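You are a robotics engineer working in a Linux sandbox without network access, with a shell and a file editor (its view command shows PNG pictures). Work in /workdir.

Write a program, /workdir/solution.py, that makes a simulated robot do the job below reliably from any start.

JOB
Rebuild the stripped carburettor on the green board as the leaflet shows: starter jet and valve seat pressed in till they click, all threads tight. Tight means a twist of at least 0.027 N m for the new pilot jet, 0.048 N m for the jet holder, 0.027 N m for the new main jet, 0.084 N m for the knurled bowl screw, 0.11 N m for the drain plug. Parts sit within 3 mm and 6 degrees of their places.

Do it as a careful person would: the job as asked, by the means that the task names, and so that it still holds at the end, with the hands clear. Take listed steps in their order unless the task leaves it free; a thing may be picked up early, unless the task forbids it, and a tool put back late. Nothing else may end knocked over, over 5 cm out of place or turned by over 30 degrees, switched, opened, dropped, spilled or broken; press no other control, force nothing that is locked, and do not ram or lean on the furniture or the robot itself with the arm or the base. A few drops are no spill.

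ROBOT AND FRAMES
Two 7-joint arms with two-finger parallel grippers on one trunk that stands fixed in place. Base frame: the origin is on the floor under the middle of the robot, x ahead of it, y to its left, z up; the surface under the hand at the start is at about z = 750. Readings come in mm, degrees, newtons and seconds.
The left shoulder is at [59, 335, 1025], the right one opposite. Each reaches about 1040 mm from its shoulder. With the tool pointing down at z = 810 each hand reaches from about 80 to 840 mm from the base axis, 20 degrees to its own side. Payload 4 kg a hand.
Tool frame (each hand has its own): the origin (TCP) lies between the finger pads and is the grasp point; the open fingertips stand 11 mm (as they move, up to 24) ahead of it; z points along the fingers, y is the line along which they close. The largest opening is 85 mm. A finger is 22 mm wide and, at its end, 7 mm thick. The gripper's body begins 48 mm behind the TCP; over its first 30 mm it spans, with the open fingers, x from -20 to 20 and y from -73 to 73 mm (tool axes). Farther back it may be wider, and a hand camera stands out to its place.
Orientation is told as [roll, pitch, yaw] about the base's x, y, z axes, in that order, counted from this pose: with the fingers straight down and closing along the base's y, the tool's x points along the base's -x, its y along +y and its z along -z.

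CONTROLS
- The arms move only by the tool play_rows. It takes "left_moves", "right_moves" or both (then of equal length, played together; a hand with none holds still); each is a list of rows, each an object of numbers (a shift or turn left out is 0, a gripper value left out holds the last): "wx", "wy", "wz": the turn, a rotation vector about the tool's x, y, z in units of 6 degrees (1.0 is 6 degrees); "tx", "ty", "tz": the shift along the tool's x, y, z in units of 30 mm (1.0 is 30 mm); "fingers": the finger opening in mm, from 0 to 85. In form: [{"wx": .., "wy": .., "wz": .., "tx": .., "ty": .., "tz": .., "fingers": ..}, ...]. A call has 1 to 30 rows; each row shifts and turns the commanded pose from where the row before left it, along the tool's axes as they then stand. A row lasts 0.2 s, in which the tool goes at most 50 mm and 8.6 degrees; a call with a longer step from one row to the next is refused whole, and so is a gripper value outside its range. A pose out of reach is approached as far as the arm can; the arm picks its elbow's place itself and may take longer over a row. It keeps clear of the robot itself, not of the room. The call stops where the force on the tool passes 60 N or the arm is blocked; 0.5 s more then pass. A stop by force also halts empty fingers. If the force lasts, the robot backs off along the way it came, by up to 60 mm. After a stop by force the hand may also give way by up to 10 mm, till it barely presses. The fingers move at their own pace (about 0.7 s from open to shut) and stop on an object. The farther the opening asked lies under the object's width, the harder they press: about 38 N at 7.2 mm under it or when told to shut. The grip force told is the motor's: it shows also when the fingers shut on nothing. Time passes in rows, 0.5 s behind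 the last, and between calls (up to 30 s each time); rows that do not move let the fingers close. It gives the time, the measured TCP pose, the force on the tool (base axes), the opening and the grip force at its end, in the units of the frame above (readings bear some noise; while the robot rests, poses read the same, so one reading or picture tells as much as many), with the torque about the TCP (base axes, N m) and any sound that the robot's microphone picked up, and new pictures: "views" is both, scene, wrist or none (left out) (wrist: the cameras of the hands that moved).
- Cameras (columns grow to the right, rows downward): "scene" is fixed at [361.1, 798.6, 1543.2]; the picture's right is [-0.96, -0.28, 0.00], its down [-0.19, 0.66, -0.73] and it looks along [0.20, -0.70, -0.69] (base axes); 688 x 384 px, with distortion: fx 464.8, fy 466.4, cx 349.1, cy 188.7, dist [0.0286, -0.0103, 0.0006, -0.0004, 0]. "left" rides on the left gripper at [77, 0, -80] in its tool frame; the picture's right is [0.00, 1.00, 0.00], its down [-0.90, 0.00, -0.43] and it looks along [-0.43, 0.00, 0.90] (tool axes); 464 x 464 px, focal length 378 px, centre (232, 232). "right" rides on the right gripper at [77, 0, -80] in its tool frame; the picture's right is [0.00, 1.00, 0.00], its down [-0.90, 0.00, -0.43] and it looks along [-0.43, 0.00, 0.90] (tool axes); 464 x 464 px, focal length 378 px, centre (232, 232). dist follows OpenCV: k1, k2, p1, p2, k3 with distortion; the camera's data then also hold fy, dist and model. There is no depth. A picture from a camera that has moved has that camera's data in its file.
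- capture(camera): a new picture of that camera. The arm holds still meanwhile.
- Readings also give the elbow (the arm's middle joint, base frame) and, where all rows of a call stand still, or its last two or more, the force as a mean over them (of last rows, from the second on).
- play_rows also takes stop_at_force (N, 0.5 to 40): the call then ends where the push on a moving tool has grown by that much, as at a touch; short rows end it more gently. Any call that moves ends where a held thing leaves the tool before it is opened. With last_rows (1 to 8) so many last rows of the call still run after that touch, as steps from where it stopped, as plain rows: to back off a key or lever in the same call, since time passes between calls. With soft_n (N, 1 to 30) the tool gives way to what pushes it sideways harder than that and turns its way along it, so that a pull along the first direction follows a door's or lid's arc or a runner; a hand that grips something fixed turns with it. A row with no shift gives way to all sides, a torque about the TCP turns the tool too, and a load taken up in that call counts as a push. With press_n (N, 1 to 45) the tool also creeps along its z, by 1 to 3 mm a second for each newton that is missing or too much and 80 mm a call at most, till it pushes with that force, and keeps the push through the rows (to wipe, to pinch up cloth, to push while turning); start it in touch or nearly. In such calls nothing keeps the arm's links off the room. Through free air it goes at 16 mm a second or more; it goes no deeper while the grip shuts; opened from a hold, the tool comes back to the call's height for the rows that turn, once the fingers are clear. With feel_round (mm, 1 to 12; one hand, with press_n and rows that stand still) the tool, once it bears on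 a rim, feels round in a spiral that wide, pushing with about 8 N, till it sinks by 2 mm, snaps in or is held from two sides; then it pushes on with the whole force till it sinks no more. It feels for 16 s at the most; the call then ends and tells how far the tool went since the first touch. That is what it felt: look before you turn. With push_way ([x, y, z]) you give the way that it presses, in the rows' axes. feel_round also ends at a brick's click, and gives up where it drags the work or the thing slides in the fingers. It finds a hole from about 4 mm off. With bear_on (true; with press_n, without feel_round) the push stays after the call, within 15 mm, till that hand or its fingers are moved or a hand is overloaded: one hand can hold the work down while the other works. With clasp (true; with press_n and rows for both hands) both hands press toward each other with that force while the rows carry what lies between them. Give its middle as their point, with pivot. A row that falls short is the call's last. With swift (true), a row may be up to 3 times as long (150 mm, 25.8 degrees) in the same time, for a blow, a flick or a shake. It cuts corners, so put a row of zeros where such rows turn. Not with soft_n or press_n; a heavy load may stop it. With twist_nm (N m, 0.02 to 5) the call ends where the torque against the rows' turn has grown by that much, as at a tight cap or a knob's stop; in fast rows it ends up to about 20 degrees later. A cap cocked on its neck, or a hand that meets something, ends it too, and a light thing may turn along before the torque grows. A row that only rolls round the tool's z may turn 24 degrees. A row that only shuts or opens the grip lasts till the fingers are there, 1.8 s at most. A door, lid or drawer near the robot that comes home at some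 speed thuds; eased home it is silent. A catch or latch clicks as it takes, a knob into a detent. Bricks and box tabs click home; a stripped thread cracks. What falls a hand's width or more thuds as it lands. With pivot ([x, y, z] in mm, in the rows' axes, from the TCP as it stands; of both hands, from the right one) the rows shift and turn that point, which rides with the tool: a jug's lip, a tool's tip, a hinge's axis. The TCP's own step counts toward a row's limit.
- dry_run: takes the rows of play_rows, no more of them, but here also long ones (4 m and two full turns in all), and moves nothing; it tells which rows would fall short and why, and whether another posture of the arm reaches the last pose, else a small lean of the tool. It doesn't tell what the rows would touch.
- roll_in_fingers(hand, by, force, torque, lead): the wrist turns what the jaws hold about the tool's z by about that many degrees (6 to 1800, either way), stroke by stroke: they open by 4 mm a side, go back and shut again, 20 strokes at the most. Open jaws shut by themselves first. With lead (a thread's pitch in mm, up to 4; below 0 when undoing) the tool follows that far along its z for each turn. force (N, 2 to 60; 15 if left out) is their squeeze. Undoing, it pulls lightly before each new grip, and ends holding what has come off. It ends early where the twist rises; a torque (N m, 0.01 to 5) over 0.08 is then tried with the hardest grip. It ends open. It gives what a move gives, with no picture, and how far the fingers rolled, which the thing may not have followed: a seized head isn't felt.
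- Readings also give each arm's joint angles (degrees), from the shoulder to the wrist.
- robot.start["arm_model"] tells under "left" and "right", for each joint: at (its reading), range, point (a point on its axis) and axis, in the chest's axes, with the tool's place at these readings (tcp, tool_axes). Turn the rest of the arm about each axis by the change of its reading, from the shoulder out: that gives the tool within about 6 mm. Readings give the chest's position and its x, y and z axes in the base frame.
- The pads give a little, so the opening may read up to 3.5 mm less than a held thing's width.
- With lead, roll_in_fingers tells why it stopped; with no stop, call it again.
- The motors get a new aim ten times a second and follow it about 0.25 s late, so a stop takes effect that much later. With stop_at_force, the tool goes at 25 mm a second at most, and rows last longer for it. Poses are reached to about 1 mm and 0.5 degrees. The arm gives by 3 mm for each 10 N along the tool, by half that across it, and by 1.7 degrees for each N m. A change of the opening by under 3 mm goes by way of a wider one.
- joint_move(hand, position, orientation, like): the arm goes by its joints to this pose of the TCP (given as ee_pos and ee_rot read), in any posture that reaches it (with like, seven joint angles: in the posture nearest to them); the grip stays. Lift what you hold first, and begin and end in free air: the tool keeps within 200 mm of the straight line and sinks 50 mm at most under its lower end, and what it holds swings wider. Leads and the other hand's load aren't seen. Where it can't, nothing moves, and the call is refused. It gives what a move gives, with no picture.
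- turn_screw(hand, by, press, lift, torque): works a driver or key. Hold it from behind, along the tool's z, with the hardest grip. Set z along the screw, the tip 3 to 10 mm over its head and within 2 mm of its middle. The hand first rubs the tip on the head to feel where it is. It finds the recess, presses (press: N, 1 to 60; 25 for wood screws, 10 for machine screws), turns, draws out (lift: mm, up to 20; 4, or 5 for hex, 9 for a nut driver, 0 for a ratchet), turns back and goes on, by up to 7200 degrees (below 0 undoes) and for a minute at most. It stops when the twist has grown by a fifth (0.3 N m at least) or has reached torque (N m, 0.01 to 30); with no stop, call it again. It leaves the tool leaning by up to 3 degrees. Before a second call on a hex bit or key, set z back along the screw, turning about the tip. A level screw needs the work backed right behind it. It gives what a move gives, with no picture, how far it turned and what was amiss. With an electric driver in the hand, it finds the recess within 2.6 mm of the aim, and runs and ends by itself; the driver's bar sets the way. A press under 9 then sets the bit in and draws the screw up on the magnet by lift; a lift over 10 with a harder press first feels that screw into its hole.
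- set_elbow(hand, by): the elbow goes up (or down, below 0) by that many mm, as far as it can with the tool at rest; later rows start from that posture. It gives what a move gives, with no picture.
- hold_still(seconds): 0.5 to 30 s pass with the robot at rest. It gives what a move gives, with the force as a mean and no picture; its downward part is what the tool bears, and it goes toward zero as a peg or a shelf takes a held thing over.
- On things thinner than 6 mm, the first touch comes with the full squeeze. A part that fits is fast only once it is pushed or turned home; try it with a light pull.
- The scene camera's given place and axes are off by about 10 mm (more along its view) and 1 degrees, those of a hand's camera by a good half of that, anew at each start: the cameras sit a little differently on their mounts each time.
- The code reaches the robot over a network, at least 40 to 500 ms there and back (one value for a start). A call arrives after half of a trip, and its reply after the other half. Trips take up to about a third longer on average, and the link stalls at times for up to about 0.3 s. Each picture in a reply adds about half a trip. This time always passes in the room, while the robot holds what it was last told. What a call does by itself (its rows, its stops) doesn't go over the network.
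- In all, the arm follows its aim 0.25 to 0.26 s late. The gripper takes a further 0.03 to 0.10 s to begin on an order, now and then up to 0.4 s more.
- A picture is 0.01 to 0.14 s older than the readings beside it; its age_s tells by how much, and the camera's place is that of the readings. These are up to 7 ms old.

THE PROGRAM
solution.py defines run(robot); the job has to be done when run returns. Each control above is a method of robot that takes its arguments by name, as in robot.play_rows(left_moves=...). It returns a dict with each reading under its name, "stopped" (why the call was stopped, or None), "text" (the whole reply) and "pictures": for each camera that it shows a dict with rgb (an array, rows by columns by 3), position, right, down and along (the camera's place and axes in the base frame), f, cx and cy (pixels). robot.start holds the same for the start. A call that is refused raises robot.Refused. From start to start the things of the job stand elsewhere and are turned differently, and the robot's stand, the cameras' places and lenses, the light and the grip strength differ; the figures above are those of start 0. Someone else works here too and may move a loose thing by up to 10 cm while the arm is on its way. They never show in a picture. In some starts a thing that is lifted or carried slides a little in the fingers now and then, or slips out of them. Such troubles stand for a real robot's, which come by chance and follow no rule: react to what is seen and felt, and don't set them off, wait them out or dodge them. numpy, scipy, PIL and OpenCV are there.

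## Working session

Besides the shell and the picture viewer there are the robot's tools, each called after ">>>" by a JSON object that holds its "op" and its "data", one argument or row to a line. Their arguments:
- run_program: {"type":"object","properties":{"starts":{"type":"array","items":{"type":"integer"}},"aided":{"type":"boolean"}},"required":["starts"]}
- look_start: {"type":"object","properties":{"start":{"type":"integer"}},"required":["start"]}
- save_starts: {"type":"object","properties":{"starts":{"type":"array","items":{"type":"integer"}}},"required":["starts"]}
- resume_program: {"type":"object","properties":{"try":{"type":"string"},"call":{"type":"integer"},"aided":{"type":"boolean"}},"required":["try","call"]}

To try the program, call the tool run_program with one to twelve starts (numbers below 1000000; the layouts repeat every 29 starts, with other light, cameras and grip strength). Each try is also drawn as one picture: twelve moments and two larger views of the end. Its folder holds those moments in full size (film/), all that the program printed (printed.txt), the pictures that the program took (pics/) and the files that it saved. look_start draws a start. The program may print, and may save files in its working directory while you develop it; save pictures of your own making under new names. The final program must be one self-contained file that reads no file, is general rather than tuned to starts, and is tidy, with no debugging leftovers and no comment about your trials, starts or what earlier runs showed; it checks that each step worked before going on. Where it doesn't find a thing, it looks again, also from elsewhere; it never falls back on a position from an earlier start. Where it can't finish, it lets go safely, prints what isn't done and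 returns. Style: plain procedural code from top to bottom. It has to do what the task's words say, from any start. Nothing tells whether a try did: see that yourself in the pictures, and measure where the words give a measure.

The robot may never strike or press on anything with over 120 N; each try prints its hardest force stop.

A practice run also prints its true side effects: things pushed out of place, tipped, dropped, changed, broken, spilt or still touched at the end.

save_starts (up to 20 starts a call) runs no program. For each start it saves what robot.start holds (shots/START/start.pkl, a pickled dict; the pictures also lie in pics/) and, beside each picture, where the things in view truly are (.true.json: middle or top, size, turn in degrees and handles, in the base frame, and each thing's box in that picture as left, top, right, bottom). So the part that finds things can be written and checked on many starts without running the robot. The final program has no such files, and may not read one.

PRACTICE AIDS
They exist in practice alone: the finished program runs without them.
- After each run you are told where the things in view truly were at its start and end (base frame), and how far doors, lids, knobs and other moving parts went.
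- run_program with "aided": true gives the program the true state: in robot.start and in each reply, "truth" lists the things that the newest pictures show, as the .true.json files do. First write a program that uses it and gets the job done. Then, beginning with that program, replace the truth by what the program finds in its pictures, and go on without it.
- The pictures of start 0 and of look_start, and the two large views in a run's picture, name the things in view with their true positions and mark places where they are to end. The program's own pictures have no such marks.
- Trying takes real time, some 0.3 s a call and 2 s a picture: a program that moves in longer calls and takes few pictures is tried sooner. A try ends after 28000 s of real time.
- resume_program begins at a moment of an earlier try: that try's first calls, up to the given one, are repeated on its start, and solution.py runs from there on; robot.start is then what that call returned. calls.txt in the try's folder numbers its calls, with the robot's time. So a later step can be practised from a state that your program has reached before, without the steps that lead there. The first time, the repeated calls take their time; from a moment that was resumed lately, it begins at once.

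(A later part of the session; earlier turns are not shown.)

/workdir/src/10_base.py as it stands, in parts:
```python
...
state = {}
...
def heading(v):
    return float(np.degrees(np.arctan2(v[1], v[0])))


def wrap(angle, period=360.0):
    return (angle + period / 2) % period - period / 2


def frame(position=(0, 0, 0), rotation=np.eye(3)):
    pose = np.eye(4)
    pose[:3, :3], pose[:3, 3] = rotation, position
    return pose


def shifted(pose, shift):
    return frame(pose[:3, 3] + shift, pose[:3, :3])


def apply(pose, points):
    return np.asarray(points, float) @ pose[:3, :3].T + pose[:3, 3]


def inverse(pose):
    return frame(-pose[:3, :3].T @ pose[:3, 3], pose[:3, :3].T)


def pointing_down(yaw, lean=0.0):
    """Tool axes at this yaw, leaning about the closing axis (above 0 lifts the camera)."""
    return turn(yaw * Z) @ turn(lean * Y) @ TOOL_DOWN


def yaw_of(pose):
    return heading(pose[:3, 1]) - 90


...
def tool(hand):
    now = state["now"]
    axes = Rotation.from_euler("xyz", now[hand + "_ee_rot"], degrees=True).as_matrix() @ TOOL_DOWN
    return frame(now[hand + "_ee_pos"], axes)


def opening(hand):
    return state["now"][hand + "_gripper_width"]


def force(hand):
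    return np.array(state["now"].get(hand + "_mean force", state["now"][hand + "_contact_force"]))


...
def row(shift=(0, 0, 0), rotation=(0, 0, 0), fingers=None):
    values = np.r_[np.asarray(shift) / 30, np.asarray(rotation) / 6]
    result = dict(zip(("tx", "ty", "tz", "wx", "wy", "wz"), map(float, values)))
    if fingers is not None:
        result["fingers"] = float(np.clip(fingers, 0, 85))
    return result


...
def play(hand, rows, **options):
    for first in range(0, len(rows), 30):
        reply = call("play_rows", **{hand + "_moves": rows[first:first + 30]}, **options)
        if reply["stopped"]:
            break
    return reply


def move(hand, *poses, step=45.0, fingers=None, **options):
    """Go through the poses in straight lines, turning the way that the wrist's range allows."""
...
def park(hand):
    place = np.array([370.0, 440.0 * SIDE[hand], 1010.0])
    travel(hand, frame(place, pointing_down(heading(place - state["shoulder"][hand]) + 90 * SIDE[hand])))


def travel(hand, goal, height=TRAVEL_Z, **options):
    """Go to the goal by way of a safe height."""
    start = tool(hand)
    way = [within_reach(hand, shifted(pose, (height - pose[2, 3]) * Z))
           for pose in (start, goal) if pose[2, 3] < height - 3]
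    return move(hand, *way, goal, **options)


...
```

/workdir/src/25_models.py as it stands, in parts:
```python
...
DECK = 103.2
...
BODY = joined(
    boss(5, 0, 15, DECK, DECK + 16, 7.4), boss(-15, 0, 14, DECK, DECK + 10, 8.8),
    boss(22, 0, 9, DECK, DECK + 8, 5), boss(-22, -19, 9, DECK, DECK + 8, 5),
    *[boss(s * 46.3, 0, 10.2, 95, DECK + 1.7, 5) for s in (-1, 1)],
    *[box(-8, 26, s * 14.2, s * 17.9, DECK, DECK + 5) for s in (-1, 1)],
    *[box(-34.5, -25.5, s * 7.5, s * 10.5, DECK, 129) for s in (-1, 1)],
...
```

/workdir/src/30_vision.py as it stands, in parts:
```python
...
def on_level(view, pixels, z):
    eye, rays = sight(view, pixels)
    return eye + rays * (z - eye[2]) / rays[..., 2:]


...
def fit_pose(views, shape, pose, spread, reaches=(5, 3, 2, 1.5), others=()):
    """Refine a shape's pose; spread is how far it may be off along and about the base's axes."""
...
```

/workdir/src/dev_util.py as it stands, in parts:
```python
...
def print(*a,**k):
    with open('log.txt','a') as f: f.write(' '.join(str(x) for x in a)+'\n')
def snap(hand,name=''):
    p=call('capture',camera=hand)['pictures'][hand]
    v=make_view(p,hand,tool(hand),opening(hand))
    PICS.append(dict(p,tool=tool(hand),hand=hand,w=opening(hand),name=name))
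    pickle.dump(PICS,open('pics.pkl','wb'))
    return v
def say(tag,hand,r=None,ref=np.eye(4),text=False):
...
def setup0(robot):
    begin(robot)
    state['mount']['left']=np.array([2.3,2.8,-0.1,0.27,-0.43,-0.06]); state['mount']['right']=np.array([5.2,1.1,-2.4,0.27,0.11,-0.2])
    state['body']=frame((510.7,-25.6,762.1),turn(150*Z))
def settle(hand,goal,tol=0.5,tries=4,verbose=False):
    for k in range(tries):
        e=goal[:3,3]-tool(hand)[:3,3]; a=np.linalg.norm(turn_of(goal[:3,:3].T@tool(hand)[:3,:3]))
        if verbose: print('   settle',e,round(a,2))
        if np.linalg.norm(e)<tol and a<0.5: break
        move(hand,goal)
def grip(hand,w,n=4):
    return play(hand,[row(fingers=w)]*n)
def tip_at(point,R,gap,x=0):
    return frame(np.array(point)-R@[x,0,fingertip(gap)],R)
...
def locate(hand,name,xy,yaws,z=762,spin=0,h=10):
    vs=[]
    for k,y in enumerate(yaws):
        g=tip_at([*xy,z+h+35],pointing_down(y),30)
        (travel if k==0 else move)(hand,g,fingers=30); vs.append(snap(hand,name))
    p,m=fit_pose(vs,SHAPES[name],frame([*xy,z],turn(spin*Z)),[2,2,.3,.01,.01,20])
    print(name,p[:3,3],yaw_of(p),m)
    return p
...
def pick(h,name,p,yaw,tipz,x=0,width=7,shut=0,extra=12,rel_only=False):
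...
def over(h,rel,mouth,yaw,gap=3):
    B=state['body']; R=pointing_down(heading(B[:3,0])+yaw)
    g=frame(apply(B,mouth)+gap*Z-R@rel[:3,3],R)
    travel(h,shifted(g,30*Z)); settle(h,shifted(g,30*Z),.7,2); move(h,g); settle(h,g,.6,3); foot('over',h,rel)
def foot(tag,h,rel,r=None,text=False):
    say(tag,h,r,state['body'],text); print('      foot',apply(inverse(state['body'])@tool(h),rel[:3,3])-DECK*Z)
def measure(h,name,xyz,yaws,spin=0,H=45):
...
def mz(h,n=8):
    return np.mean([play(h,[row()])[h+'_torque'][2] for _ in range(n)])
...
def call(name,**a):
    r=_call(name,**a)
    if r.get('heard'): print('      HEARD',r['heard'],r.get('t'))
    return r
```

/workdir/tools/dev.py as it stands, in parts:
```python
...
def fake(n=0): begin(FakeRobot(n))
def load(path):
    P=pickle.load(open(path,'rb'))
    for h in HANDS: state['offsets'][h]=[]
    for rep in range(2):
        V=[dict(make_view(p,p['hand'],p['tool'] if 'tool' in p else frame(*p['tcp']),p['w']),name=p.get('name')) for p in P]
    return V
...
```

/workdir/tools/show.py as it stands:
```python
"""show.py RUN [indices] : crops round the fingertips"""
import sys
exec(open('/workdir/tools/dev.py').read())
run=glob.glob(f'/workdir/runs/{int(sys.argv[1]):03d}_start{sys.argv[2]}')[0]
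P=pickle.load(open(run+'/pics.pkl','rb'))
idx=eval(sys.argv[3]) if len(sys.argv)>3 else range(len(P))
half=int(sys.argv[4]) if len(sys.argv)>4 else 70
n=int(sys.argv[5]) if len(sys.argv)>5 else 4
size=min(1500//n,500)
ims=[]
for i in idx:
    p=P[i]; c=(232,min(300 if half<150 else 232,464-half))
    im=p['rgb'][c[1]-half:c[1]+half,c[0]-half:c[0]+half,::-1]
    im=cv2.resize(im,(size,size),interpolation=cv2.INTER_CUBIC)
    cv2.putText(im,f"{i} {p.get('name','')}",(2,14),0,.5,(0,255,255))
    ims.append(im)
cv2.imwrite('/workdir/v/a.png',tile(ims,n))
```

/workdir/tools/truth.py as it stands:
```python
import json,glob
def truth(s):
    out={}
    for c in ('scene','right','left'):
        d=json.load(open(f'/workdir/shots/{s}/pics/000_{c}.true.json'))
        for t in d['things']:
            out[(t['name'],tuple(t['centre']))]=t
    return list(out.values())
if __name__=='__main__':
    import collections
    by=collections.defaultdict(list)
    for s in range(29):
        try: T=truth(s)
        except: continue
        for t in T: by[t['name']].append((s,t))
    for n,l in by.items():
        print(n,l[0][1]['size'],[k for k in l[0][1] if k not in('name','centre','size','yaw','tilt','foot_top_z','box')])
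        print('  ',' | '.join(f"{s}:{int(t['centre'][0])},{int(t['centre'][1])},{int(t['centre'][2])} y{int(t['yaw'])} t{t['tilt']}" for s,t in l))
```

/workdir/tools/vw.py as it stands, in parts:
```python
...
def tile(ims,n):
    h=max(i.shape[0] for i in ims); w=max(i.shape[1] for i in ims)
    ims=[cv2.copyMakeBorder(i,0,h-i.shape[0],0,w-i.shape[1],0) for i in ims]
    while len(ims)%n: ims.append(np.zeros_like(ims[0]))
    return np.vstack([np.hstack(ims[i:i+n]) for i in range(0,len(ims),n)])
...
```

```bash
cd /workdir && cat >> src/dev_util.py <<'EOF'
def touch(h,point,yaw,w=0,tag='',ref=None,f=3):
    B=state['body'] if ref is None else ref
    g=tip_at(apply(B,point),pointing_down(heading(B[:3,0])+yaw),w)
    travel(h,shifted(g,20*Z),fingers=w); settle(h,shifted(g,20*Z),.7,2); move(h,shifted(g,4*Z)); settle(h,shifted(g,4*Z),.5,3)
    r=play(h,[row((0,0,.7))]*20,stop_at_force=f); r=call('hold_still',seconds=1); say('touch '+tag,h,None,B)
    move(h,shifted(tool(h),25*Z))
EOF
cat > src/dev_x.py <<'EOF'

def run(robot):
    setup0(robot); h='left'; n='pilot jet'
    state['body']=state['body']@frame((.5,0,0))
    q=measure(h,n,[22,0,6],(70,0))
    touch(h,[22,0,DECK+21],0,tag='pilot')
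    touch(h,[0,0,DECK+16],0,tag='tower')
    touch(h,[-22,-26,DECK+23],90,tag='starter')
    touch(h,[560,120,762],90,tag='board',ref=np.eye(4))
    touch(h,[560,120,762],90,w=20,tag='board 20',ref=np.eye(4))
    touch(h,[560,120,762],90,w=60,tag='board 60',ref=np.eye(4))
    touch(h,[560,120,762],90,w=85,tag='board 85',ref=np.eye(4))
EOF
./mk; python3 tools/show.py 12 0 "[1,2,3]" 60; cp v/a.png v/b.png;  python3 tools/show.py 11 0 "[1,2,3]" 60; python3 -c "
import cv2,numpy as np
cv2.imwrite('v/a.png',np.vstack([cv2.imread('v/a.png'),cv2.imread('v/b.png')])[:,:1125])"
```

```text
(no output)
```

>>> {"op": "resume_program", "data": {
  "try": "010_start0",
  "call": 104
}}

```text
start 0: the program ran to its end; ended at 286 s after 72 calls; force stops 0; side effects: none; picture: runs/013_start0/film.png
truly, at the start (base frame, mm): stripped carburettor body middle [508.0, -23.0, 830.0], turned 150.0 degrees; twin float middle [610.0, 263.0, 769.0], turned 177.0 degrees; jet baffle middle [626.0, -50.0, 768.0], turned -175.0 degrees; bowl gasket middle [655.0, -180.0, 772.0], turned -90.0 degrees; washed float bowl middle [484.0, -199.0, 786.0], turned 60.0 degrees; copper washer middle [605.0, -262.0, 772.0], turned -90.0 degrees; intake collar middle [521.0, -285.0, 787.0], turned 180.0 degrees; new pilot jet middle [648.0, 173.0, 769.0], turned 62.0 degrees; starter jet middle [488.0, 129.0, 772.0], turned 110.0 degrees; float valve seat middle [635.0, 47.0, 769.0], turned 62.0 degrees; jet holder middle [643.0, -18.0, 771.0], turned -62.0 degrees; new main jet middle [677.0, 255.0, 768.0], turned 114.0 degrees; drain plug middle [583.0, -335.0, 771.0], turned -56.0 degrees; knurled bowl screw middle [675.0, -262.0, 793.0], turned -90.0 degrees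; knurled bowl screw middle [675.0, -307.0, 793.0], turned -90.0 degrees; green job board middle [590.0, -40.0, 780.0], turned -90.0 degrees
truly, at the end (base frame, mm): stripped carburettor body middle [507.0, -23.0, 830.0], turned 150.0 degrees; twin float middle [610.0, 263.0, 769.0], turned 177.0 degrees; washed float bowl middle [484.0, -199.0, 786.0], turned 60.0 degrees; intake collar middle [521.0, -285.0, 787.0], turned 180.0 degrees; new pilot jet middle [492.0, -14.0, 878.0], turned 34.0 degrees; starter jet middle [539.0, -20.0, 878.0], turned -171.0 degrees; float valve seat middle [635.0, 47.0, 769.0], turned 62.0 degrees; new main jet middle [677.0, 255.0, 768.0], turned 114.0 degrees; drain plug middle [583.0, -335.0, 771.0], turned -56.0 degrees; green job board middle [590.0, -40.0, 780.0], turned -90.0 degrees; fuel tap middle [774.0, -64.0, 763.0], turned -96.0 degrees; fuel tap lever middle [750.0, -97.0, 759.0], turned to 0.0 degrees (shut 0.0, open 90.0); small sprocket middle [828.0, -55.0, 753.0], turned -90.0 degrees; alloy clutch plate middle [828.0, -55.0, 751.0], turned -44.0 degrees; carburettor leaflet middle [830.0, 330.0, 883.0], turned -90.0 degrees; nylon intake ring middle [901.0, -56.0, 779.0], turned 51.0 degrees
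truly, parts that move: fuel tap lever turns from 0 (shut) to 90 (open) degrees: 0 at the start, 0 to 0 on the way, 0 at the end
```

```bash
cd /workdir && cat $(ls -d runs/* | tail -1)/log.txt
```

```text
measure pilot jet [21.87 -0.04  5.62] yaw 4 0.7 body [ 0.1  -0.38 -0.18] 0.62
touch pilot tip [ 22.19   1.53 122.94] tilt 0.2 yaw 0.1 w 0.0 g 30.2 F [-0.19 -0.14 -0.17] M [0.0, -0.02, 0.01] t 209.4 | stop: None
touch tower tip [  0.79   0.36 119.9 ] tilt 0.3 yaw 0.1 w 0.0 g 30.4 F [0.   0.12 0.21] M [0.02, 0.01, -0.02] t 220.8 | stop: None
touch starter tip [-22.48 -24.86 125.74] tilt 0.2 yaw -269.8 w 0.0 g 27.6 F [0.14 0.18 0.41] M [0.01, 0.03, -0.02] t 233.5 | stop: None
touch board tip [560.81 120.59 761.82] tilt 0.5 yaw -269.6 w 0.0 g 30.1 F [-0.2  -0.06  0.14] M [0.01, -0.04, 0.0] t 248.5 | stop: None
touch board 20 tip [559.82 119.56 764.93] tilt 0.2 yaw 89.8 w 20.1 g 0.1 F [ 0.2  -0.3  -0.15] M [0.01, -0.01, 0.02] t 260.1 | stop: None
touch board 60 tip [556.3  119.33 770.32] tilt 0.9 yaw 89.8 w 60.2 g 2.7 F [-2.75  0.52  5.51] M [-0.01, 0.3, -0.03] t 272.5 | stop: None
touch board 85 tip [559.24 118.94 762.29] tilt 0.4 yaw -269.9 w 85.1 g 0.1 F [-0.01  0.12  0.46] M [-0.02, 0.01, 0.01] t 285.3 | stop: None
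```

View /workdir/v/a.png

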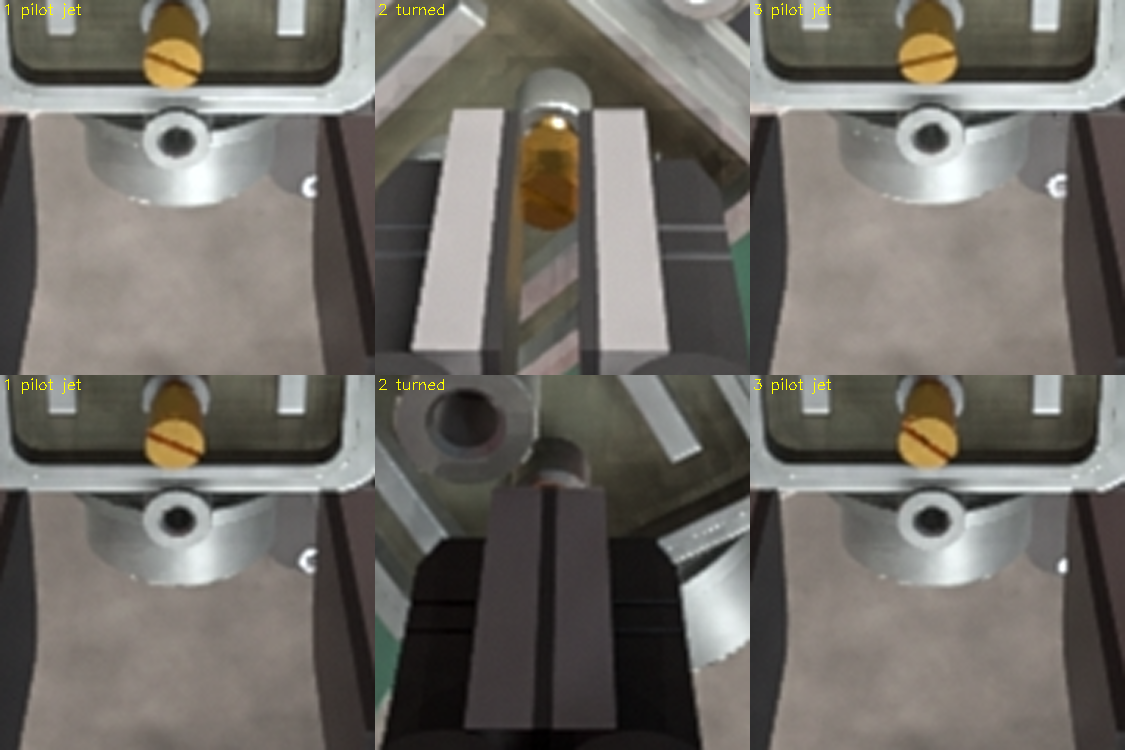

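```bash
cd /workdir && cat >> src/dev_util.py <<'EOF'
def strokes(h,xy,tipz,yaw,width,squeeze,half,x,count,lead=0,n=6,limit=.03):
    B=state['body']
    def pose(a,z): return tip_at(apply(B,[*xy,DECK+z]),pointing_down(heading(B[:3,0])+yaw+a),width,x=x)
    g=pose(half,tipz)
    move(h,shifted(g,15*Z),fingers=width+6); settle(h,shifted(g,15*Z),.7,2); move(h,g)
    k=int(np.ceil(2*half/8))
    for i in range(count):
        settle(h,pose(half,tipz-i*lead),.6,3)
        grip(h,width-squeeze,3); w=opening(h); gf=state['now'][h+'_grip_force']; f0=force(h)
        r=play(h,[row(rotation=(0,0,2*half/k))]*k,pivot=[x,0,0]); m=mz(h,n)
        print(i,'w',w,opening(h),'g',gf,'Mz %.3f'%m,f0,force(h),r['stopped'])
        grip(h,width+5,2)
        if abs(m)>limit: break
        play(h,[row(rotation=(0,0,-2*half/k))]*k,pivot=[x,0,0])
    move(h,shifted(tool(h),20*Z))
EOF
cat > src/dev_x.py <<'EOF'

def run(robot):
    setup0(robot); h='left'; n='pilot jet'
    state['body']=state['body']@frame((.5,0,0))
    q=measure(h,n,[22,0,6],(70,0))
    for k in range(4):
        strokes(h,(22,0),q[2,3]-DECK+8.5,0,7.2,3,30,6,6)
        q=measure(h,n,[22,0,q[2,3]-DECK],(0,70))
EOF
./mk
```

```text
(no output)
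```

>>> {"op": "resume_program", "data": {
  "try": "010_start0",
  "call": 104
}}

```text
start 0: the program ran to its end; ended at 574 s after 320 calls; force stops 0; side effects: none; picture: runs/014_start0/film.png
truly, at the start (base frame, mm): stripped carburettor body middle [508.0, -23.0, 830.0], turned 150.0 degrees; twin float middle [610.0, 263.0, 769.0], turned 177.0 degrees; jet baffle middle [626.0, -50.0, 768.0], turned -175.0 degrees; bowl gasket middle [655.0, -180.0, 772.0], turned -90.0 degrees; washed float bowl middle [484.0, -199.0, 786.0], turned 60.0 degrees; copper washer middle [605.0, -262.0, 772.0], turned -90.0 degrees; intake collar middle [521.0, -285.0, 787.0], turned 180.0 degrees; new pilot jet middle [648.0, 173.0, 769.0], turned 62.0 degrees; starter jet middle [488.0, 129.0, 772.0], turned 110.0 degrees; float valve seat middle [635.0, 47.0, 769.0], turned 62.0 degrees; jet holder middle [643.0, -18.0, 771.0], turned -62.0 degrees; new main jet middle [677.0, 255.0, 768.0], turned 114.0 degrees; drain plug middle [583.0, -335.0, 771.0], turned -56.0 degrees; knurled bowl screw middle [675.0, -262.0, 793.0], turned -90.0 degrees; knurled bowl screw middle [675.0, -307.0, 793.0], turned -90.0 degrees; green job board middle [590.0, -40.0, 780.0], turned -90.0 degrees
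truly, at the end (base frame, mm): stripped carburettor body middle [507.0, -23.0, 830.0], turned 150.0 degrees; twin float middle [610.0, 263.0, 769.0], turned 177.0 degrees; jet baffle middle [626.0, -50.0, 768.0], turned -175.0 degrees; bowl gasket middle [655.0, -180.0, 772.0], turned -90.0 degrees; washed float bowl middle [484.0, -199.0, 786.0], turned 60.0 degrees; new pilot jet middle [492.0, -14.0, 875.0], turned 51.0 degrees; starter jet middle [539.0, -20.0, 878.0], turned -171.0 degrees; float valve seat middle [635.0, 47.0, 769.0], turned 62.0 degrees; jet holder middle [643.0, -18.0, 771.0], turned -62.0 degrees; new main jet middle [677.0, 255.0, 768.0], turned 114.0 degrees; knurled bowl screw middle [675.0, -262.0, 793.0], turned -90.0 degrees; knurled bowl screw middle [675.0, -307.0, 793.0], turned -90.0 degrees; green job board middle [590.0, -40.0, 780.0], turned -90.0 degrees; fuel tap lever middle [750.0, -97.0, 759.0], turned to 0.0 degrees (shut 0.0, open 90.0); fuel tap middle [774.0, -64.0, 763.0], turned -96.0 degrees; small sprocket middle [828.0, -55.0, 753.0], turned -90.0 degrees
truly, parts that move: fuel tap lever turns from 0 (shut) to 90 (open) degrees: 0 at the start, 0 to 0 on the way, 0 at the end
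```

```bash
cd /workdir && cat $(ls -d runs/* | tail -1)/log.txt
```

```text
measure pilot jet [21.81 -0.05  5.66] yaw 3 0.69 body [-0.08 -0.36  0.1 ] 0.61
0 w 7.1 7.1 g 33.5 Mz 0.012 [ 0.39 -2.32  0.02] [ 2.15 -2.91  0.13] None
1 w 7.0 7.0 g 34.4 Mz 0.013 [ 0.19 -0.12 -0.15] [ 0.9  -0.03 -3.19] None
2 w 7.1 7.1 g 8.6 Mz -0.002 [-0.41  0.51  0.07] [ 0.18 -0.09 -0.02] None
3 w 7.5 7.5 g 32.9 Mz -0.008 [ 0.2  -0.24  0.04] [-0.74 -3.01  0.26] None
4 w 7.3 7.3 g 34.5 Mz 0.003 [ 0.14 -0.16  0.23] [ 0.69  0.41 -0.37] None
5 w 7.2 7.2 g 8.2 Mz -0.012 [ 0.07 -0.24  0.31] [-2.2   1.92 -0.11] None
measure pilot jet [21.93 -0.06  4.6 ] yaw -4 0.71 body [-0.12 -0.14 -0.28] 0.62
0 w 6.9 6.9 g 32.3 Mz 0.003 [-0.25 -0.03  0.32] [1.1  0.71 0.41] None
1 w 7.1 7.1 g 34.0 Mz -0.010 [-0.37  0.43 -0.04] [ 1.22  1.29 -0.05] None
2 w 6.9 6.9 g 33.1 Mz -0.005 [-0.05  0.1   0.13] [ 1.56  0.87 -0.18] None
3 w 7.6 7.6 g 32.6 Mz -0.013 [ 0.59 -1.95 -0.13] [ 0.34 -3.18 -0.36] None
4 w 7.0 7.0 g 34.6 Mz 0.005 [ 0.5  -1.2   0.07] [ 0.86 -3.52 -0.13] None
5 w 7.1 7.1 g 33.4 Mz 0.015 [-0.72  1.1  -0.09] [ 0.34  0.25 -0.11] None
measure pilot jet [21.99 -0.01  4.06] yaw 8 0.73 body [ 0.46  0.39 -0.43] 0.61
0 w 7.3 7.3 g 32.8 Mz -0.008 [ 0.13  0.22 -0.21] [ 0.15 -0.15 -0.12] None
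1 w 7.4 7.4 g 33.7 Mz -0.010 [ 0.12 -0.33  0.01] [ 0.91 -2.22 -0.11] None
2 w 7.3 7.3 g 33.5 Mz -0.007 [ 0.19 -0.15 -0.11] [-2.19  0.43 -3.75] None
3 w 7.2 7.2 g 32.7 Mz 0.008 [-0.4   1.04  0.26] [-0.25  2.82 -0.14] None
4 w 7.0 7.0 g 34.7 Mz 0.002 [-0.31  1.77  0.15] [-1.66  2.57  0.2 ] None
5 w 7.2 7.2 g 33.3 Mz -0.003 [-0.13  0.25 -0.05] [-1.75  1.26  2.6 ] None
measure pilot jet [22.   -0.05  3.25] yaw 9 0.73 body [-0.38 -0.29  0.43] 0.61
0 w 7.2 7.2 g 33.2 Mz -0.008 [ 0.13 -0.44 -0.05] [ 0.27  0.53 -0.15] None
1 w 7.0 7.0 g 34.8 Mz -0.015 [-0.02  0.76  0.39] [-0.45 -2.71 -0.07] None
2 w 7.3 7.3 g 33.3 Mz -0.002 [ 0.08 -0.41 -0.07] [ 0.39  0.22 -0.27] None
3 w 7.0 7.0 g 33.2 Mz -0.008 [ 0.1  -0.19 -0.16] [-0.98  0.52 -0.3 ] None
4 w 7.3 7.3 g 33.9 Mz 0.003 [ 0.19  0.2  -0.2 ] [1.36 0.79 0.19] None
5 w 7.3 7.3 g 32.8 Mz -0.008 [ 0.13  0.4  -0.02] [-2.49  0.39 -0.09] None
measure pilot jet [21.94 -0.03  2.85] yaw 3 0.71 body [ 0.16  0.12 -0.24] 0.61
```

```bash
cd /workdir && cat >> src/dev_util.py <<'EOF'
def fine(h,xy,tipz,yaw,width,squeeze,half,x,count,step=6,n=6):
    B=state['body']
    def pose(a,z): return tip_at(apply(B,[*xy,DECK+z]),pointing_down(heading(B[:3,0])+yaw+a),width,x=x)
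    g=pose(half,tipz)
    move(h,shifted(g,15*Z),fingers=width+6); settle(h,shifted(g,15*Z),.7,2); move(h,g)
    k=int(np.ceil(2*half/step))
    for i in range(count):
        settle(h,pose(half,tipz),.6,3)
        grip(h,width-squeeze,3); w=opening(h); gf=state['now'][h+'_grip_force']; out=[]
        for j in range(k):
            r=play(h,[row(rotation=(0,0,2*half/k))],pivot=[x,0,0]); m=mz(h,n); f=(tool(h)[:3,:3].T@force(h))
            out.append('%.0f(%.1f)'%(1000*(m+x*f[1]/1000*-1*-1),f[1]))
        print(i,'w',w,opening(h),'g',gf,' '.join(out))
        grip(h,width+5,2)
        play(h,[row(rotation=(0,0,-2*half/10))]*10,pivot=[x,0,0])
    move(h,shifted(tool(h),20*Z))
EOF
cat > src/dev_x.py <<'EOF'

def run(robot):
    setup0(robot); h='left'; n='pilot jet'
    state['body']=state['body']@frame((.5,0,0))
    q=measure(h,n,[22,0,3],(70,0))
    for k in range(2):
        fine(h,(22,0),11,0,7.2,7,30,6,5,12,5)
        q=measure(h,n,[22,0,q[2,3]-DECK],(0,70))
EOF
./mk; tail -1 runs/014_start0/calls.txt
```

```text
424 573.8 s capture
```

>>> {"op": "resume_program", "data": {
  "try": "014_start0",
  "call": 424
}}

```text
start 0: the program ran to its end; ended at 919 s after 363 calls; force stops 0; side effects: none; picture: runs/015_start0/film.png
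truly, at the start (base frame, mm): stripped carburettor body middle [508.0, -23.0, 830.0], turned 150.0 degrees; twin float middle [610.0, 263.0, 769.0], turned 177.0 degrees; jet baffle middle [626.0, -50.0, 768.0], turned -175.0 degrees; bowl gasket middle [655.0, -180.0, 772.0], turned -90.0 degrees; washed float bowl middle [484.0, -199.0, 786.0], turned 60.0 degrees; copper washer middle [605.0, -262.0, 772.0], turned -90.0 degrees; intake collar middle [521.0, -285.0, 787.0], turned 180.0 degrees; new pilot jet middle [648.0, 173.0, 769.0], turned 62.0 degrees; starter jet middle [488.0, 129.0, 772.0], turned 110.0 degrees; float valve seat middle [635.0, 47.0, 769.0], turned 62.0 degrees; jet holder middle [643.0, -18.0, 771.0], turned -62.0 degrees; new main jet middle [677.0, 255.0, 768.0], turned 114.0 degrees; drain plug middle [583.0, -335.0, 771.0], turned -56.0 degrees; knurled bowl screw middle [675.0, -262.0, 793.0], turned -90.0 degrees; knurled bowl screw middle [675.0, -307.0, 793.0], turned -90.0 degrees; green job board middle [590.0, -40.0, 780.0], turned -90.0 degrees
truly, at the end (base frame, mm): stripped carburettor body middle [507.0, -23.0, 830.0], turned 150.0 degrees; twin float middle [610.0, 263.0, 769.0], turned 177.0 degrees; jet baffle middle [626.0, -50.0, 768.0], turned -175.0 degrees; bowl gasket middle [655.0, -180.0, 772.0], turned -90.0 degrees; washed float bowl middle [484.0, -199.0, 786.0], turned 60.0 degrees; new pilot jet middle [491.0, -14.0, 875.0], turned 51.0 degrees; starter jet middle [539.0, -20.0, 878.0], turned -171.0 degrees; float valve seat middle [635.0, 47.0, 769.0], turned 62.0 degrees; jet holder middle [643.0, -18.0, 771.0], turned -62.0 degrees; new main jet middle [677.0, 255.0, 768.0], turned 114.0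 degrees; knurled bowl screw middle [675.0, -262.0, 793.0], turned -90.0 degrees; knurled bowl screw middle [675.0, -307.0, 793.0], turned -90.0 degrees; green job board middle [590.0, -40.0, 780.0], turned -90.0 degrees; fuel tap lever middle [750.0, -97.0, 759.0], turned to 0.0 degrees (shut 0.0, open 90.0); fuel tap middle [774.0, -64.0, 763.0], turned -96.0 degrees; small sprocket middle [828.0, -55.0, 753.0], turned -90.0 degrees
truly, parts that move: fuel tap lever turns from 0 (shut) to 90 (open) degrees: 0 at the start, 0 to 0 on the way, 0 at the end
```

```bash
cd /workdir && cat $(ls -d runs/* | tail -1)/log.txt
```

```text
measure pilot jet [22.   -0.01  2.6 ] yaw 2 0.75 body [ 0.17 -0.06 -0.27] 0.63
0 w 7.2 7.2 g 37.6 40(1.7) -12(2.1) 4(1.6) -14(1.3) 13(1.5)
1 w 7.3 7.3 g 37.3 13(-0.1) -12(-0.4) 39(-0.8) -14(-0.7) 23(-1.2)
2 w 7.4 7.4 g 37.5 21(0.4) -16(-0.3) 15(-0.8) 8(1.6) 12(1.7)
3 w 7.2 7.2 g 37.7 35(-1.4) -22(-1.6) 25(-0.5) -14(0.4) -4(-0.4)
4 w 7.2 7.2 g 36.9 25(-1.5) -17(-0.8) 15(-0.6) -7(0.1) 8(-0.3)
measure pilot jet [21.87 -0.02  2.9 ] yaw -1 0.75 body [ 0.23 -0.11  0.05] 0.61
0 w 7.1 7.1 g 38.1 34(-0.0) -11(-2.2) 42(-2.6) 7(-2.2) 18(-1.0)
1 w 7.3 7.3 g 37.0 28(-0.3) -13(-2.5) 21(-0.5) 3(0.2) 30(-0.7)
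2 w 7.2 7.2 g 38.3 16(2.3) 18(-0.1) 30(2.3) 7(2.2) -13(-0.6)
3 w 7.3 7.3 g 37.0 41(2.4) 24(3.3) 8(2.6) -4(3.1) 9(1.1)
4 w 7.2 7.2 g 37.7 16(-0.7) -5(0.1) 2(-1.0) -22(-1.3) -5(-1.5)
measure pilot jet [21.9  -0.04  2.82] yaw -0 0.76 body [0.06 0.   0.1 ] 0.61
```

```bash
cd /workdir && cat > src/dev_x.py <<'EOF'

def run(robot):
    setup0(robot); h='left'; n='pilot jet'
    state['body']=B=state['body']@frame((.7,0,0))
    x=6;width=7.2;half=30
    def pose(a,z): return tip_at(apply(B,[22,0,DECK+z]),pointing_down(heading(B[:3,0])+a),width,x=x)
    g=pose(half,11)
    move(h,shifted(g,15*Z),fingers=width+6); settle(h,shifted(g,15*Z),.7,2); move(h,g)
    for tw,step in((.03,8),(.05,8),(.08,8),(.12,8),(.16,8),(.22,8),(.03,2),(.05,2),(.08,2),(.12,2),(.16,2)):
        settle(h,g,.6,3)
        grip(h,0,4); y0=yaw_of(tool(h)); k=int(60/step)
        r=play(h,[row(rotation=(0,0,step))]*k,pivot=[x,0,0],twist_nm=tw); d=wrap(y0-yaw_of(tool(h)))
        print(tw,step,'turned %.1f'%d,r[h+'_torque'],force(h),r['stopped'] and r['stopped'][:70])
        grip(h,width+5,2)
        play(h,[row(rotation=(0,0,-d/8))]*8,pivot=[x,0,0])
    snap(h)
EOF
./mk
```

```text
(no output)
```

>>> {"op": "resume_program", "data": {
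  "try": "014_start0",
  "call": 424
}}

```text
start 0: the program ran to its end; ended at 687 s after 67 calls; force stops 0; side effects: none; picture: runs/016_start0/film.png
truly, at the start (base frame, mm): stripped carburettor body middle [508.0, -23.0, 830.0], turned 150.0 degrees; twin float middle [610.0, 263.0, 769.0], turned 177.0 degrees; jet baffle middle [626.0, -50.0, 768.0], turned -175.0 degrees; bowl gasket middle [655.0, -180.0, 772.0], turned -90.0 degrees; washed float bowl middle [484.0, -199.0, 786.0], turned 60.0 degrees; copper washer middle [605.0, -262.0, 772.0], turned -90.0 degrees; intake collar middle [521.0, -285.0, 787.0], turned 180.0 degrees; new pilot jet middle [648.0, 173.0, 769.0], turned 62.0 degrees; starter jet middle [488.0, 129.0, 772.0], turned 110.0 degrees; float valve seat middle [635.0, 47.0, 769.0], turned 62.0 degrees; jet holder middle [643.0, -18.0, 771.0], turned -62.0 degrees; new main jet middle [677.0, 255.0, 768.0], turned 114.0 degrees; drain plug middle [583.0, -335.0, 771.0], turned -56.0 degrees; knurled bowl screw middle [675.0, -262.0, 793.0], turned -90.0 degrees; knurled bowl screw middle [675.0, -307.0, 793.0], turned -90.0 degrees; green job board middle [590.0, -40.0, 780.0], turned -90.0 degrees
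truly, at the end (base frame, mm): stripped carburettor body middle [507.0, -23.0, 830.0], turned 150.0 degrees; twin float middle [610.0, 263.0, 769.0], turned 177.0 degrees; jet baffle middle [626.0, -50.0, 768.0], turned -175.0 degrees; bowl gasket middle [655.0, -180.0, 772.0], turned -90.0 degrees; washed float bowl middle [484.0, -199.0, 786.0], turned 60.0 degrees; new pilot jet middle [492.0, -14.0, 875.0], turned 51.0 degrees; starter jet middle [539.0, -20.0, 878.0], turned -171.0 degrees; float valve seat middle [635.0, 47.0, 769.0], turned 62.0 degrees; jet holder middle [643.0, -18.0, 771.0], turned -62.0 degrees; new main jet middle [677.0, 255.0, 768.0], turned 114.0 degrees; drain plug middle [583.0, -335.0, 771.0], turned -56.0 degrees; knurled bowl screw middle [675.0, -262.0, 793.0], turned -90.0 degrees; knurled bowl screw middle [675.0, -307.0, 793.0], turned -90.0 degrees; green job board middle [590.0, -40.0, 780.0], turned -90.0 degrees; fuel tap lever middle [750.0, -97.0, 759.0], turned to 0.0 degrees (shut 0.0, open 90.0); fuel tap middle [774.0, -64.0, 763.0], turned -96.0 degrees
truly, parts that move: fuel tap lever turns from 0 (shut) to 90 (open) degrees: 0 at the start, 0 to 0 on the way, 0 at the end
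```

```bash
cd /workdir && cat $(ls -d runs/* | tail -1)/log.txt
```

```text
0.03 8 turned 1.4 [-0.01, 0.03, -0.05] [ 0.5  1.1 -0.4] stopped in row 2 (left hand): the torque grew by the amount asked; the
0.05 8 turned 8.7 [0.02, -0.02, -0.02] [-0.1 -0.6  0. ] stopped in row 3 (left hand): the torque grew by the amount asked; the
0.08 8 turned 12.3 [-0.04, 0.01, -0.01] [ 0.9 -0.7  0.3] stopped in row 3 (left hand): the torque grew by the amount asked; the
0.12 8 turned 56.0 [0.01, -0.03, 0.08] [1.3 1.4 0. ] None
0.16 8 turned 55.9 [0.05, 0.01, 0.03] [-1.   0.8 -0.1] None
0.22 8 turned 55.8 [0.05, -0.01, 0.08] [-0.7 -0.2 -0.1] None
0.03 2 turned 0.7 [-0.01, -0.01, -0.01] [0.7 0.5 0.5] stopped in row 2 (left hand): the torque grew by the amount asked; the
0.05 2 turned 7.5 [0.0, 0.03, -0.02] [-0.4  0.1  0.4] stopped in row 5 (left hand): the torque grew by the amount asked; the
0.08 2 turned 4.2 [0.0, -0.02, -0.04] [-0.3  0.1  0.2] stopped in row 3 (left hand): the torque grew by the amount asked; the
0.12 2 turned 59.7 [-0.05, 0.07, 0.0] [-0.4 -2.2  1.4] None
0.16 2 turned 60.0 [0.02, 0.03, 0.07] [-1.1  2.5  0.6] None
```

```bash
cd /workdir && python3 -c "
exec(open('tools/dev.py').read())
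print([(t['name'],t['centre']) for t in truth(0) if 'needle' in t['name']])
fake(0)
state['mount']['left']=np.array([2.3,2.8,-0.1,0.27,-0.43,-0.06]); state['mount']['right']=np.array([5.2,1.1,-2.4,0.27,0.11,-0.2])
V=load('runs/006_start0/pics.pkl'); print([(i,v['name']) for i,v in enumerate(V)])
"; grep -h needle runs/006_start0/pics/*true* 2>/dev/null | head -c 300
```

```text
[]
[(0, 'float'), (1, 'float'), (2, 'float'), (3, 'float'), (4, 'main'), (5, 'main'), (6, 'main'), (7, 'pilot'), (8, 'pilot'), (9, 'pilot'), (10, 'starter'), (11, 'starter'), (12, 'seat'), (13, 'seat'), (14, 'holder'), (15, 'holder'), (16, 'holder'), (17, 'gasket'), (18, 'gasket'), (19, 'gasket'), (20, 'gasket'), (21, 'screw'), (22, 'screw'), (23, 'screw'), (24, 'washer'), (25, 'washer'), (26, 'washer'), (27, 'plug'), (28, 'plug'), (29, 'plug'), (30, 'collar'), (31, 'collar'), (32, 'collar'), (33, 'bowl'), (34, 'bowl'), (35, 'bowl'), (36, 'bowl')]
```

```bash
cd /workdir && cat > /tmp/t2.py <<'EOF'
exec(open('/workdir/tools/dev.py').read())
fake(0)
state['mount']['left']=np.array([2.3,2.8,-0.1,0.27,-0.43,-0.06]); state['mount']['right']=np.array([5.2,1.1,-2.4,0.27,0.11,-0.2])
V=load('runs/006_start0/pics.pkl')+load('runs/005_start0/pics.pkl')
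ims=[]
for i in (7,8,9,12,13):
    v=V[i]; r=v['rgb']; m=(r[...,0]>1.8*r[...,1])&(r[...,0]>.25)
    l,n=ndimage.label(m)
    for k in range(1,n+1):
        yy,xx=np.nonzero(l==k)
        if len(yy)>3: print(i,len(yy),on_level(v,np.array([xx.mean(),yy.mean()]),763))
    ims.append(cv2.resize((r[...,::-1]*255).astype(np.uint8),(300,300)))
cv2.imwrite('v/a.png',tile(ims,5))
EOF
python3 /tmp/t2.py
```

```text
7 44 [660.27 150.92 763.  ]
8 16 [658.99 150.99 763.  ]
```

```bash
cd /workdir && cat >> src/dev_util.py <<'EOF'
def refit(h,yaws,xy=(0,0),H=50):
    B=state['body']; vs=[]
    for k,y in enumerate(yaws):
        g=tip_at(apply(B,[*xy,DECK+H]),pointing_down(heading(B[:3,0])+y),10)
        (move if k else travel)(h,g); vs.append(snap(h,'body'))
    B2,m=fit_pose(vs,BODY,B,[3,3,.1,.05,.05,3],(8,5,3,2,1.5)); print('body',(inverse(B)@B2)[:3,3],'%.1f'%yaw_of(inverse(B)@B2),round(m,2)); state['body']=B2
def DB(): return shifted(state['body'],DECK*Z)
def rif(h,**kw):
    r=call('roll_in_fingers',hand=h,**kw); say('rolled %s'%kw,h,r,DB())
    return r
EOF
cat > src/dev_x.py <<'EOF'

def run(robot):
    setup0(robot); h='left'
    park('right')
    n='valve seat'
    p=locate(h,n,(635,47),(70,160))
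    rel=pick(h,n,p,160,8,x=2.5,width=11)
    over(h,rel,[-15,0,DECK+10],0); snap(h,'over')
    r=play(h,[row((0,0,1.0))]*14,stop_at_force=4); foot('touch',h,rel,r)
    r=play(h,[row()]*15,press_n=15); foot('press',h,rel,r)
    r=grip(h,15); move(h,shifted(tool(h),25*Z))
    measure(h,n,[-15,0,4],(0,70))
    n='jet holder'
    p=locate(h,n,(643,-18),(70,160),spin=-62)
    rel=pick(h,n,p,178,11.5,width=10)
    over(h,rel,[5,0,DECK+16],0); snap(h,'over')
    r=play(h,[row((0,0,1.0))]*14,stop_at_force=4); foot('touch',h,rel,r)
    r=play(h,[row()]*8,press_n=6); foot('press',h,rel,r)
    for k in range(4):
        r=rif(h,by=1080,force=15,torque=0.075,lead=0.75)
        if r['stopped'] and r['fingers rolled']<90: break
    move(h,shifted(tool(h),25*Z))
    measure(h,n,[5,0,9],(0,70))
    n='main jet'
    p=locate(h,n,(677,255),(70,160),spin=114)
    rel=pick(h,n,p,174,6.5,width=8)
    over(h,rel,[5,0,DECK+28],0); snap(h,'over')
    r=play(h,[row((0,0,1.0))]*14,stop_at_force=4); foot('touch',h,rel,r)
    r=play(h,[row()]*8,press_n=6); foot('press',h,rel,r)
    for k in range(4):
        r=rif(h,by=1080,force=10,torque=0.06,lead=0.7)
        if r['stopped'] and r['fingers rolled']<90: break
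    move(h,shifted(tool(h),25*Z))
    measure(h,n,[5,0,23.5],(0,70),H=55)
    n='float needle'
    p=locate(h,n,(659.5,151),(70,160))
    rel=pick(h,n,p,160,9,x=1.8,width=5)
    over(h,rel,[-15,0,DECK+18],0); snap(h,'over')
    r=play(h,[row((0,0,1.0))]*14,stop_at_force=3); foot('touch',h,rel,r); snap(h,'in')
    r=grip(h,9); move(h,shifted(tool(h),30*Z))
    measure(h,n,[-15,0,8],(60,120),H=55)
    n='jet baffle'
    p=locate(h,n,(626,-50),(70,160))
    rel=pick(h,n,p,160,6,width=17.4)
    over(h,rel,[5,0,DECK+35.5],0); snap(h,'over')
    r=play(h,[row((0,0,1.5))]*22,stop_at_force=4); foot('touch',h,rel,r); snap(h,'in')
    r=play(h,[row()]*10,press_n=10); foot('press',h,rel,r)
    r=grip(h,23); move(h,shifted(tool(h),35*Z))
    measure(h,n,[5,0,16],(60,120),H=55)
EOF
./mk
```

```text
(no output)
```

>>> {"op": "run_program", "data": {
  "starts": [0],
  "aided": true
}}

```text
start 0: the program ran to its end; ended at 545 s after 143 calls; force stops 0; side effects: none; picture: runs/017_start0/film.png
truly, at the start (base frame, mm): stripped carburettor body middle [508.0, -23.0, 830.0], turned 150.0 degrees; twin float middle [610.0, 263.0, 769.0], turned 177.0 degrees; jet baffle middle [626.0, -50.0, 768.0], turned -175.0 degrees; bowl gasket middle [655.0, -180.0, 772.0], turned -90.0 degrees; washed float bowl middle [484.0, -199.0, 786.0], turned 60.0 degrees; copper washer middle [605.0, -262.0, 772.0], turned -90.0 degrees; intake collar middle [521.0, -285.0, 787.0], turned 180.0 degrees; new pilot jet middle [648.0, 173.0, 769.0], turned 62.0 degrees; starter jet middle [488.0, 129.0, 772.0], turned 110.0 degrees; float valve seat middle [635.0, 47.0, 769.0], turned 62.0 degrees; jet holder middle [643.0, -18.0, 771.0], turned -62.0 degrees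; new main jet middle [677.0, 255.0, 768.0], turned 114.0 degrees; drain plug middle [583.0, -335.0, 771.0], turned -56.0 degrees; knurled bowl screw middle [675.0, -262.0, 793.0], turned -90.0 degrees; knurled bowl screw middle [675.0, -307.0, 793.0], turned -90.0 degrees; green job board middle [590.0, -40.0, 780.0], turned -90.0 degrees
truly, at the end (base frame, mm): stripped carburettor body middle [508.0, -24.0, 830.0], turned 150.0 degrees; twin float middle [610.0, 263.0, 769.0], turned 177.0 degrees; jet baffle middle [507.0, -23.0, 888.0], turned 175.0 degrees; bowl gasket middle [655.0, -180.0, 772.0], turned -90.0 degrees; washed float bowl middle [484.0, -199.0, 786.0], turned 60.0 degrees; intake collar middle [521.0, -285.0, 787.0], turned 180.0 degrees; starter jet middle [488.0, 129.0, 772.0], turned 110.0 degrees; float valve seat middle [524.0, -33.0, 878.0], turned -87.0 degrees; jet holder middle [507.0, -23.0, 884.0], turned -90.0 degrees; new main jet middle [507.0, -23.0, 894.0], turned 90.0 degrees; knurled bowl screw middle [675.0, -262.0, 793.0], turned -90.0 degrees; knurled bowl screw middle [675.0, -307.0, 793.0], turned -90.0 degrees; green job board middle [590.0, -40.0, 780.0], turned -90.0 degrees; fuel tap lever middle [750.0, -97.0, 759.0], turned to 0.0 degrees (shut 0.0, open 90.0); fuel tap middle [774.0, -64.0, 763.0], turned -96.0 degrees; small sprocket middle [828.0, -55.0, 753.0], turned -90.0 degrees
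truly, parts that move: fuel tap lever turns from 0 (shut) to 90 (open) degrees: 0 at the start, 0 to 0 on the way, 0 at the end
```

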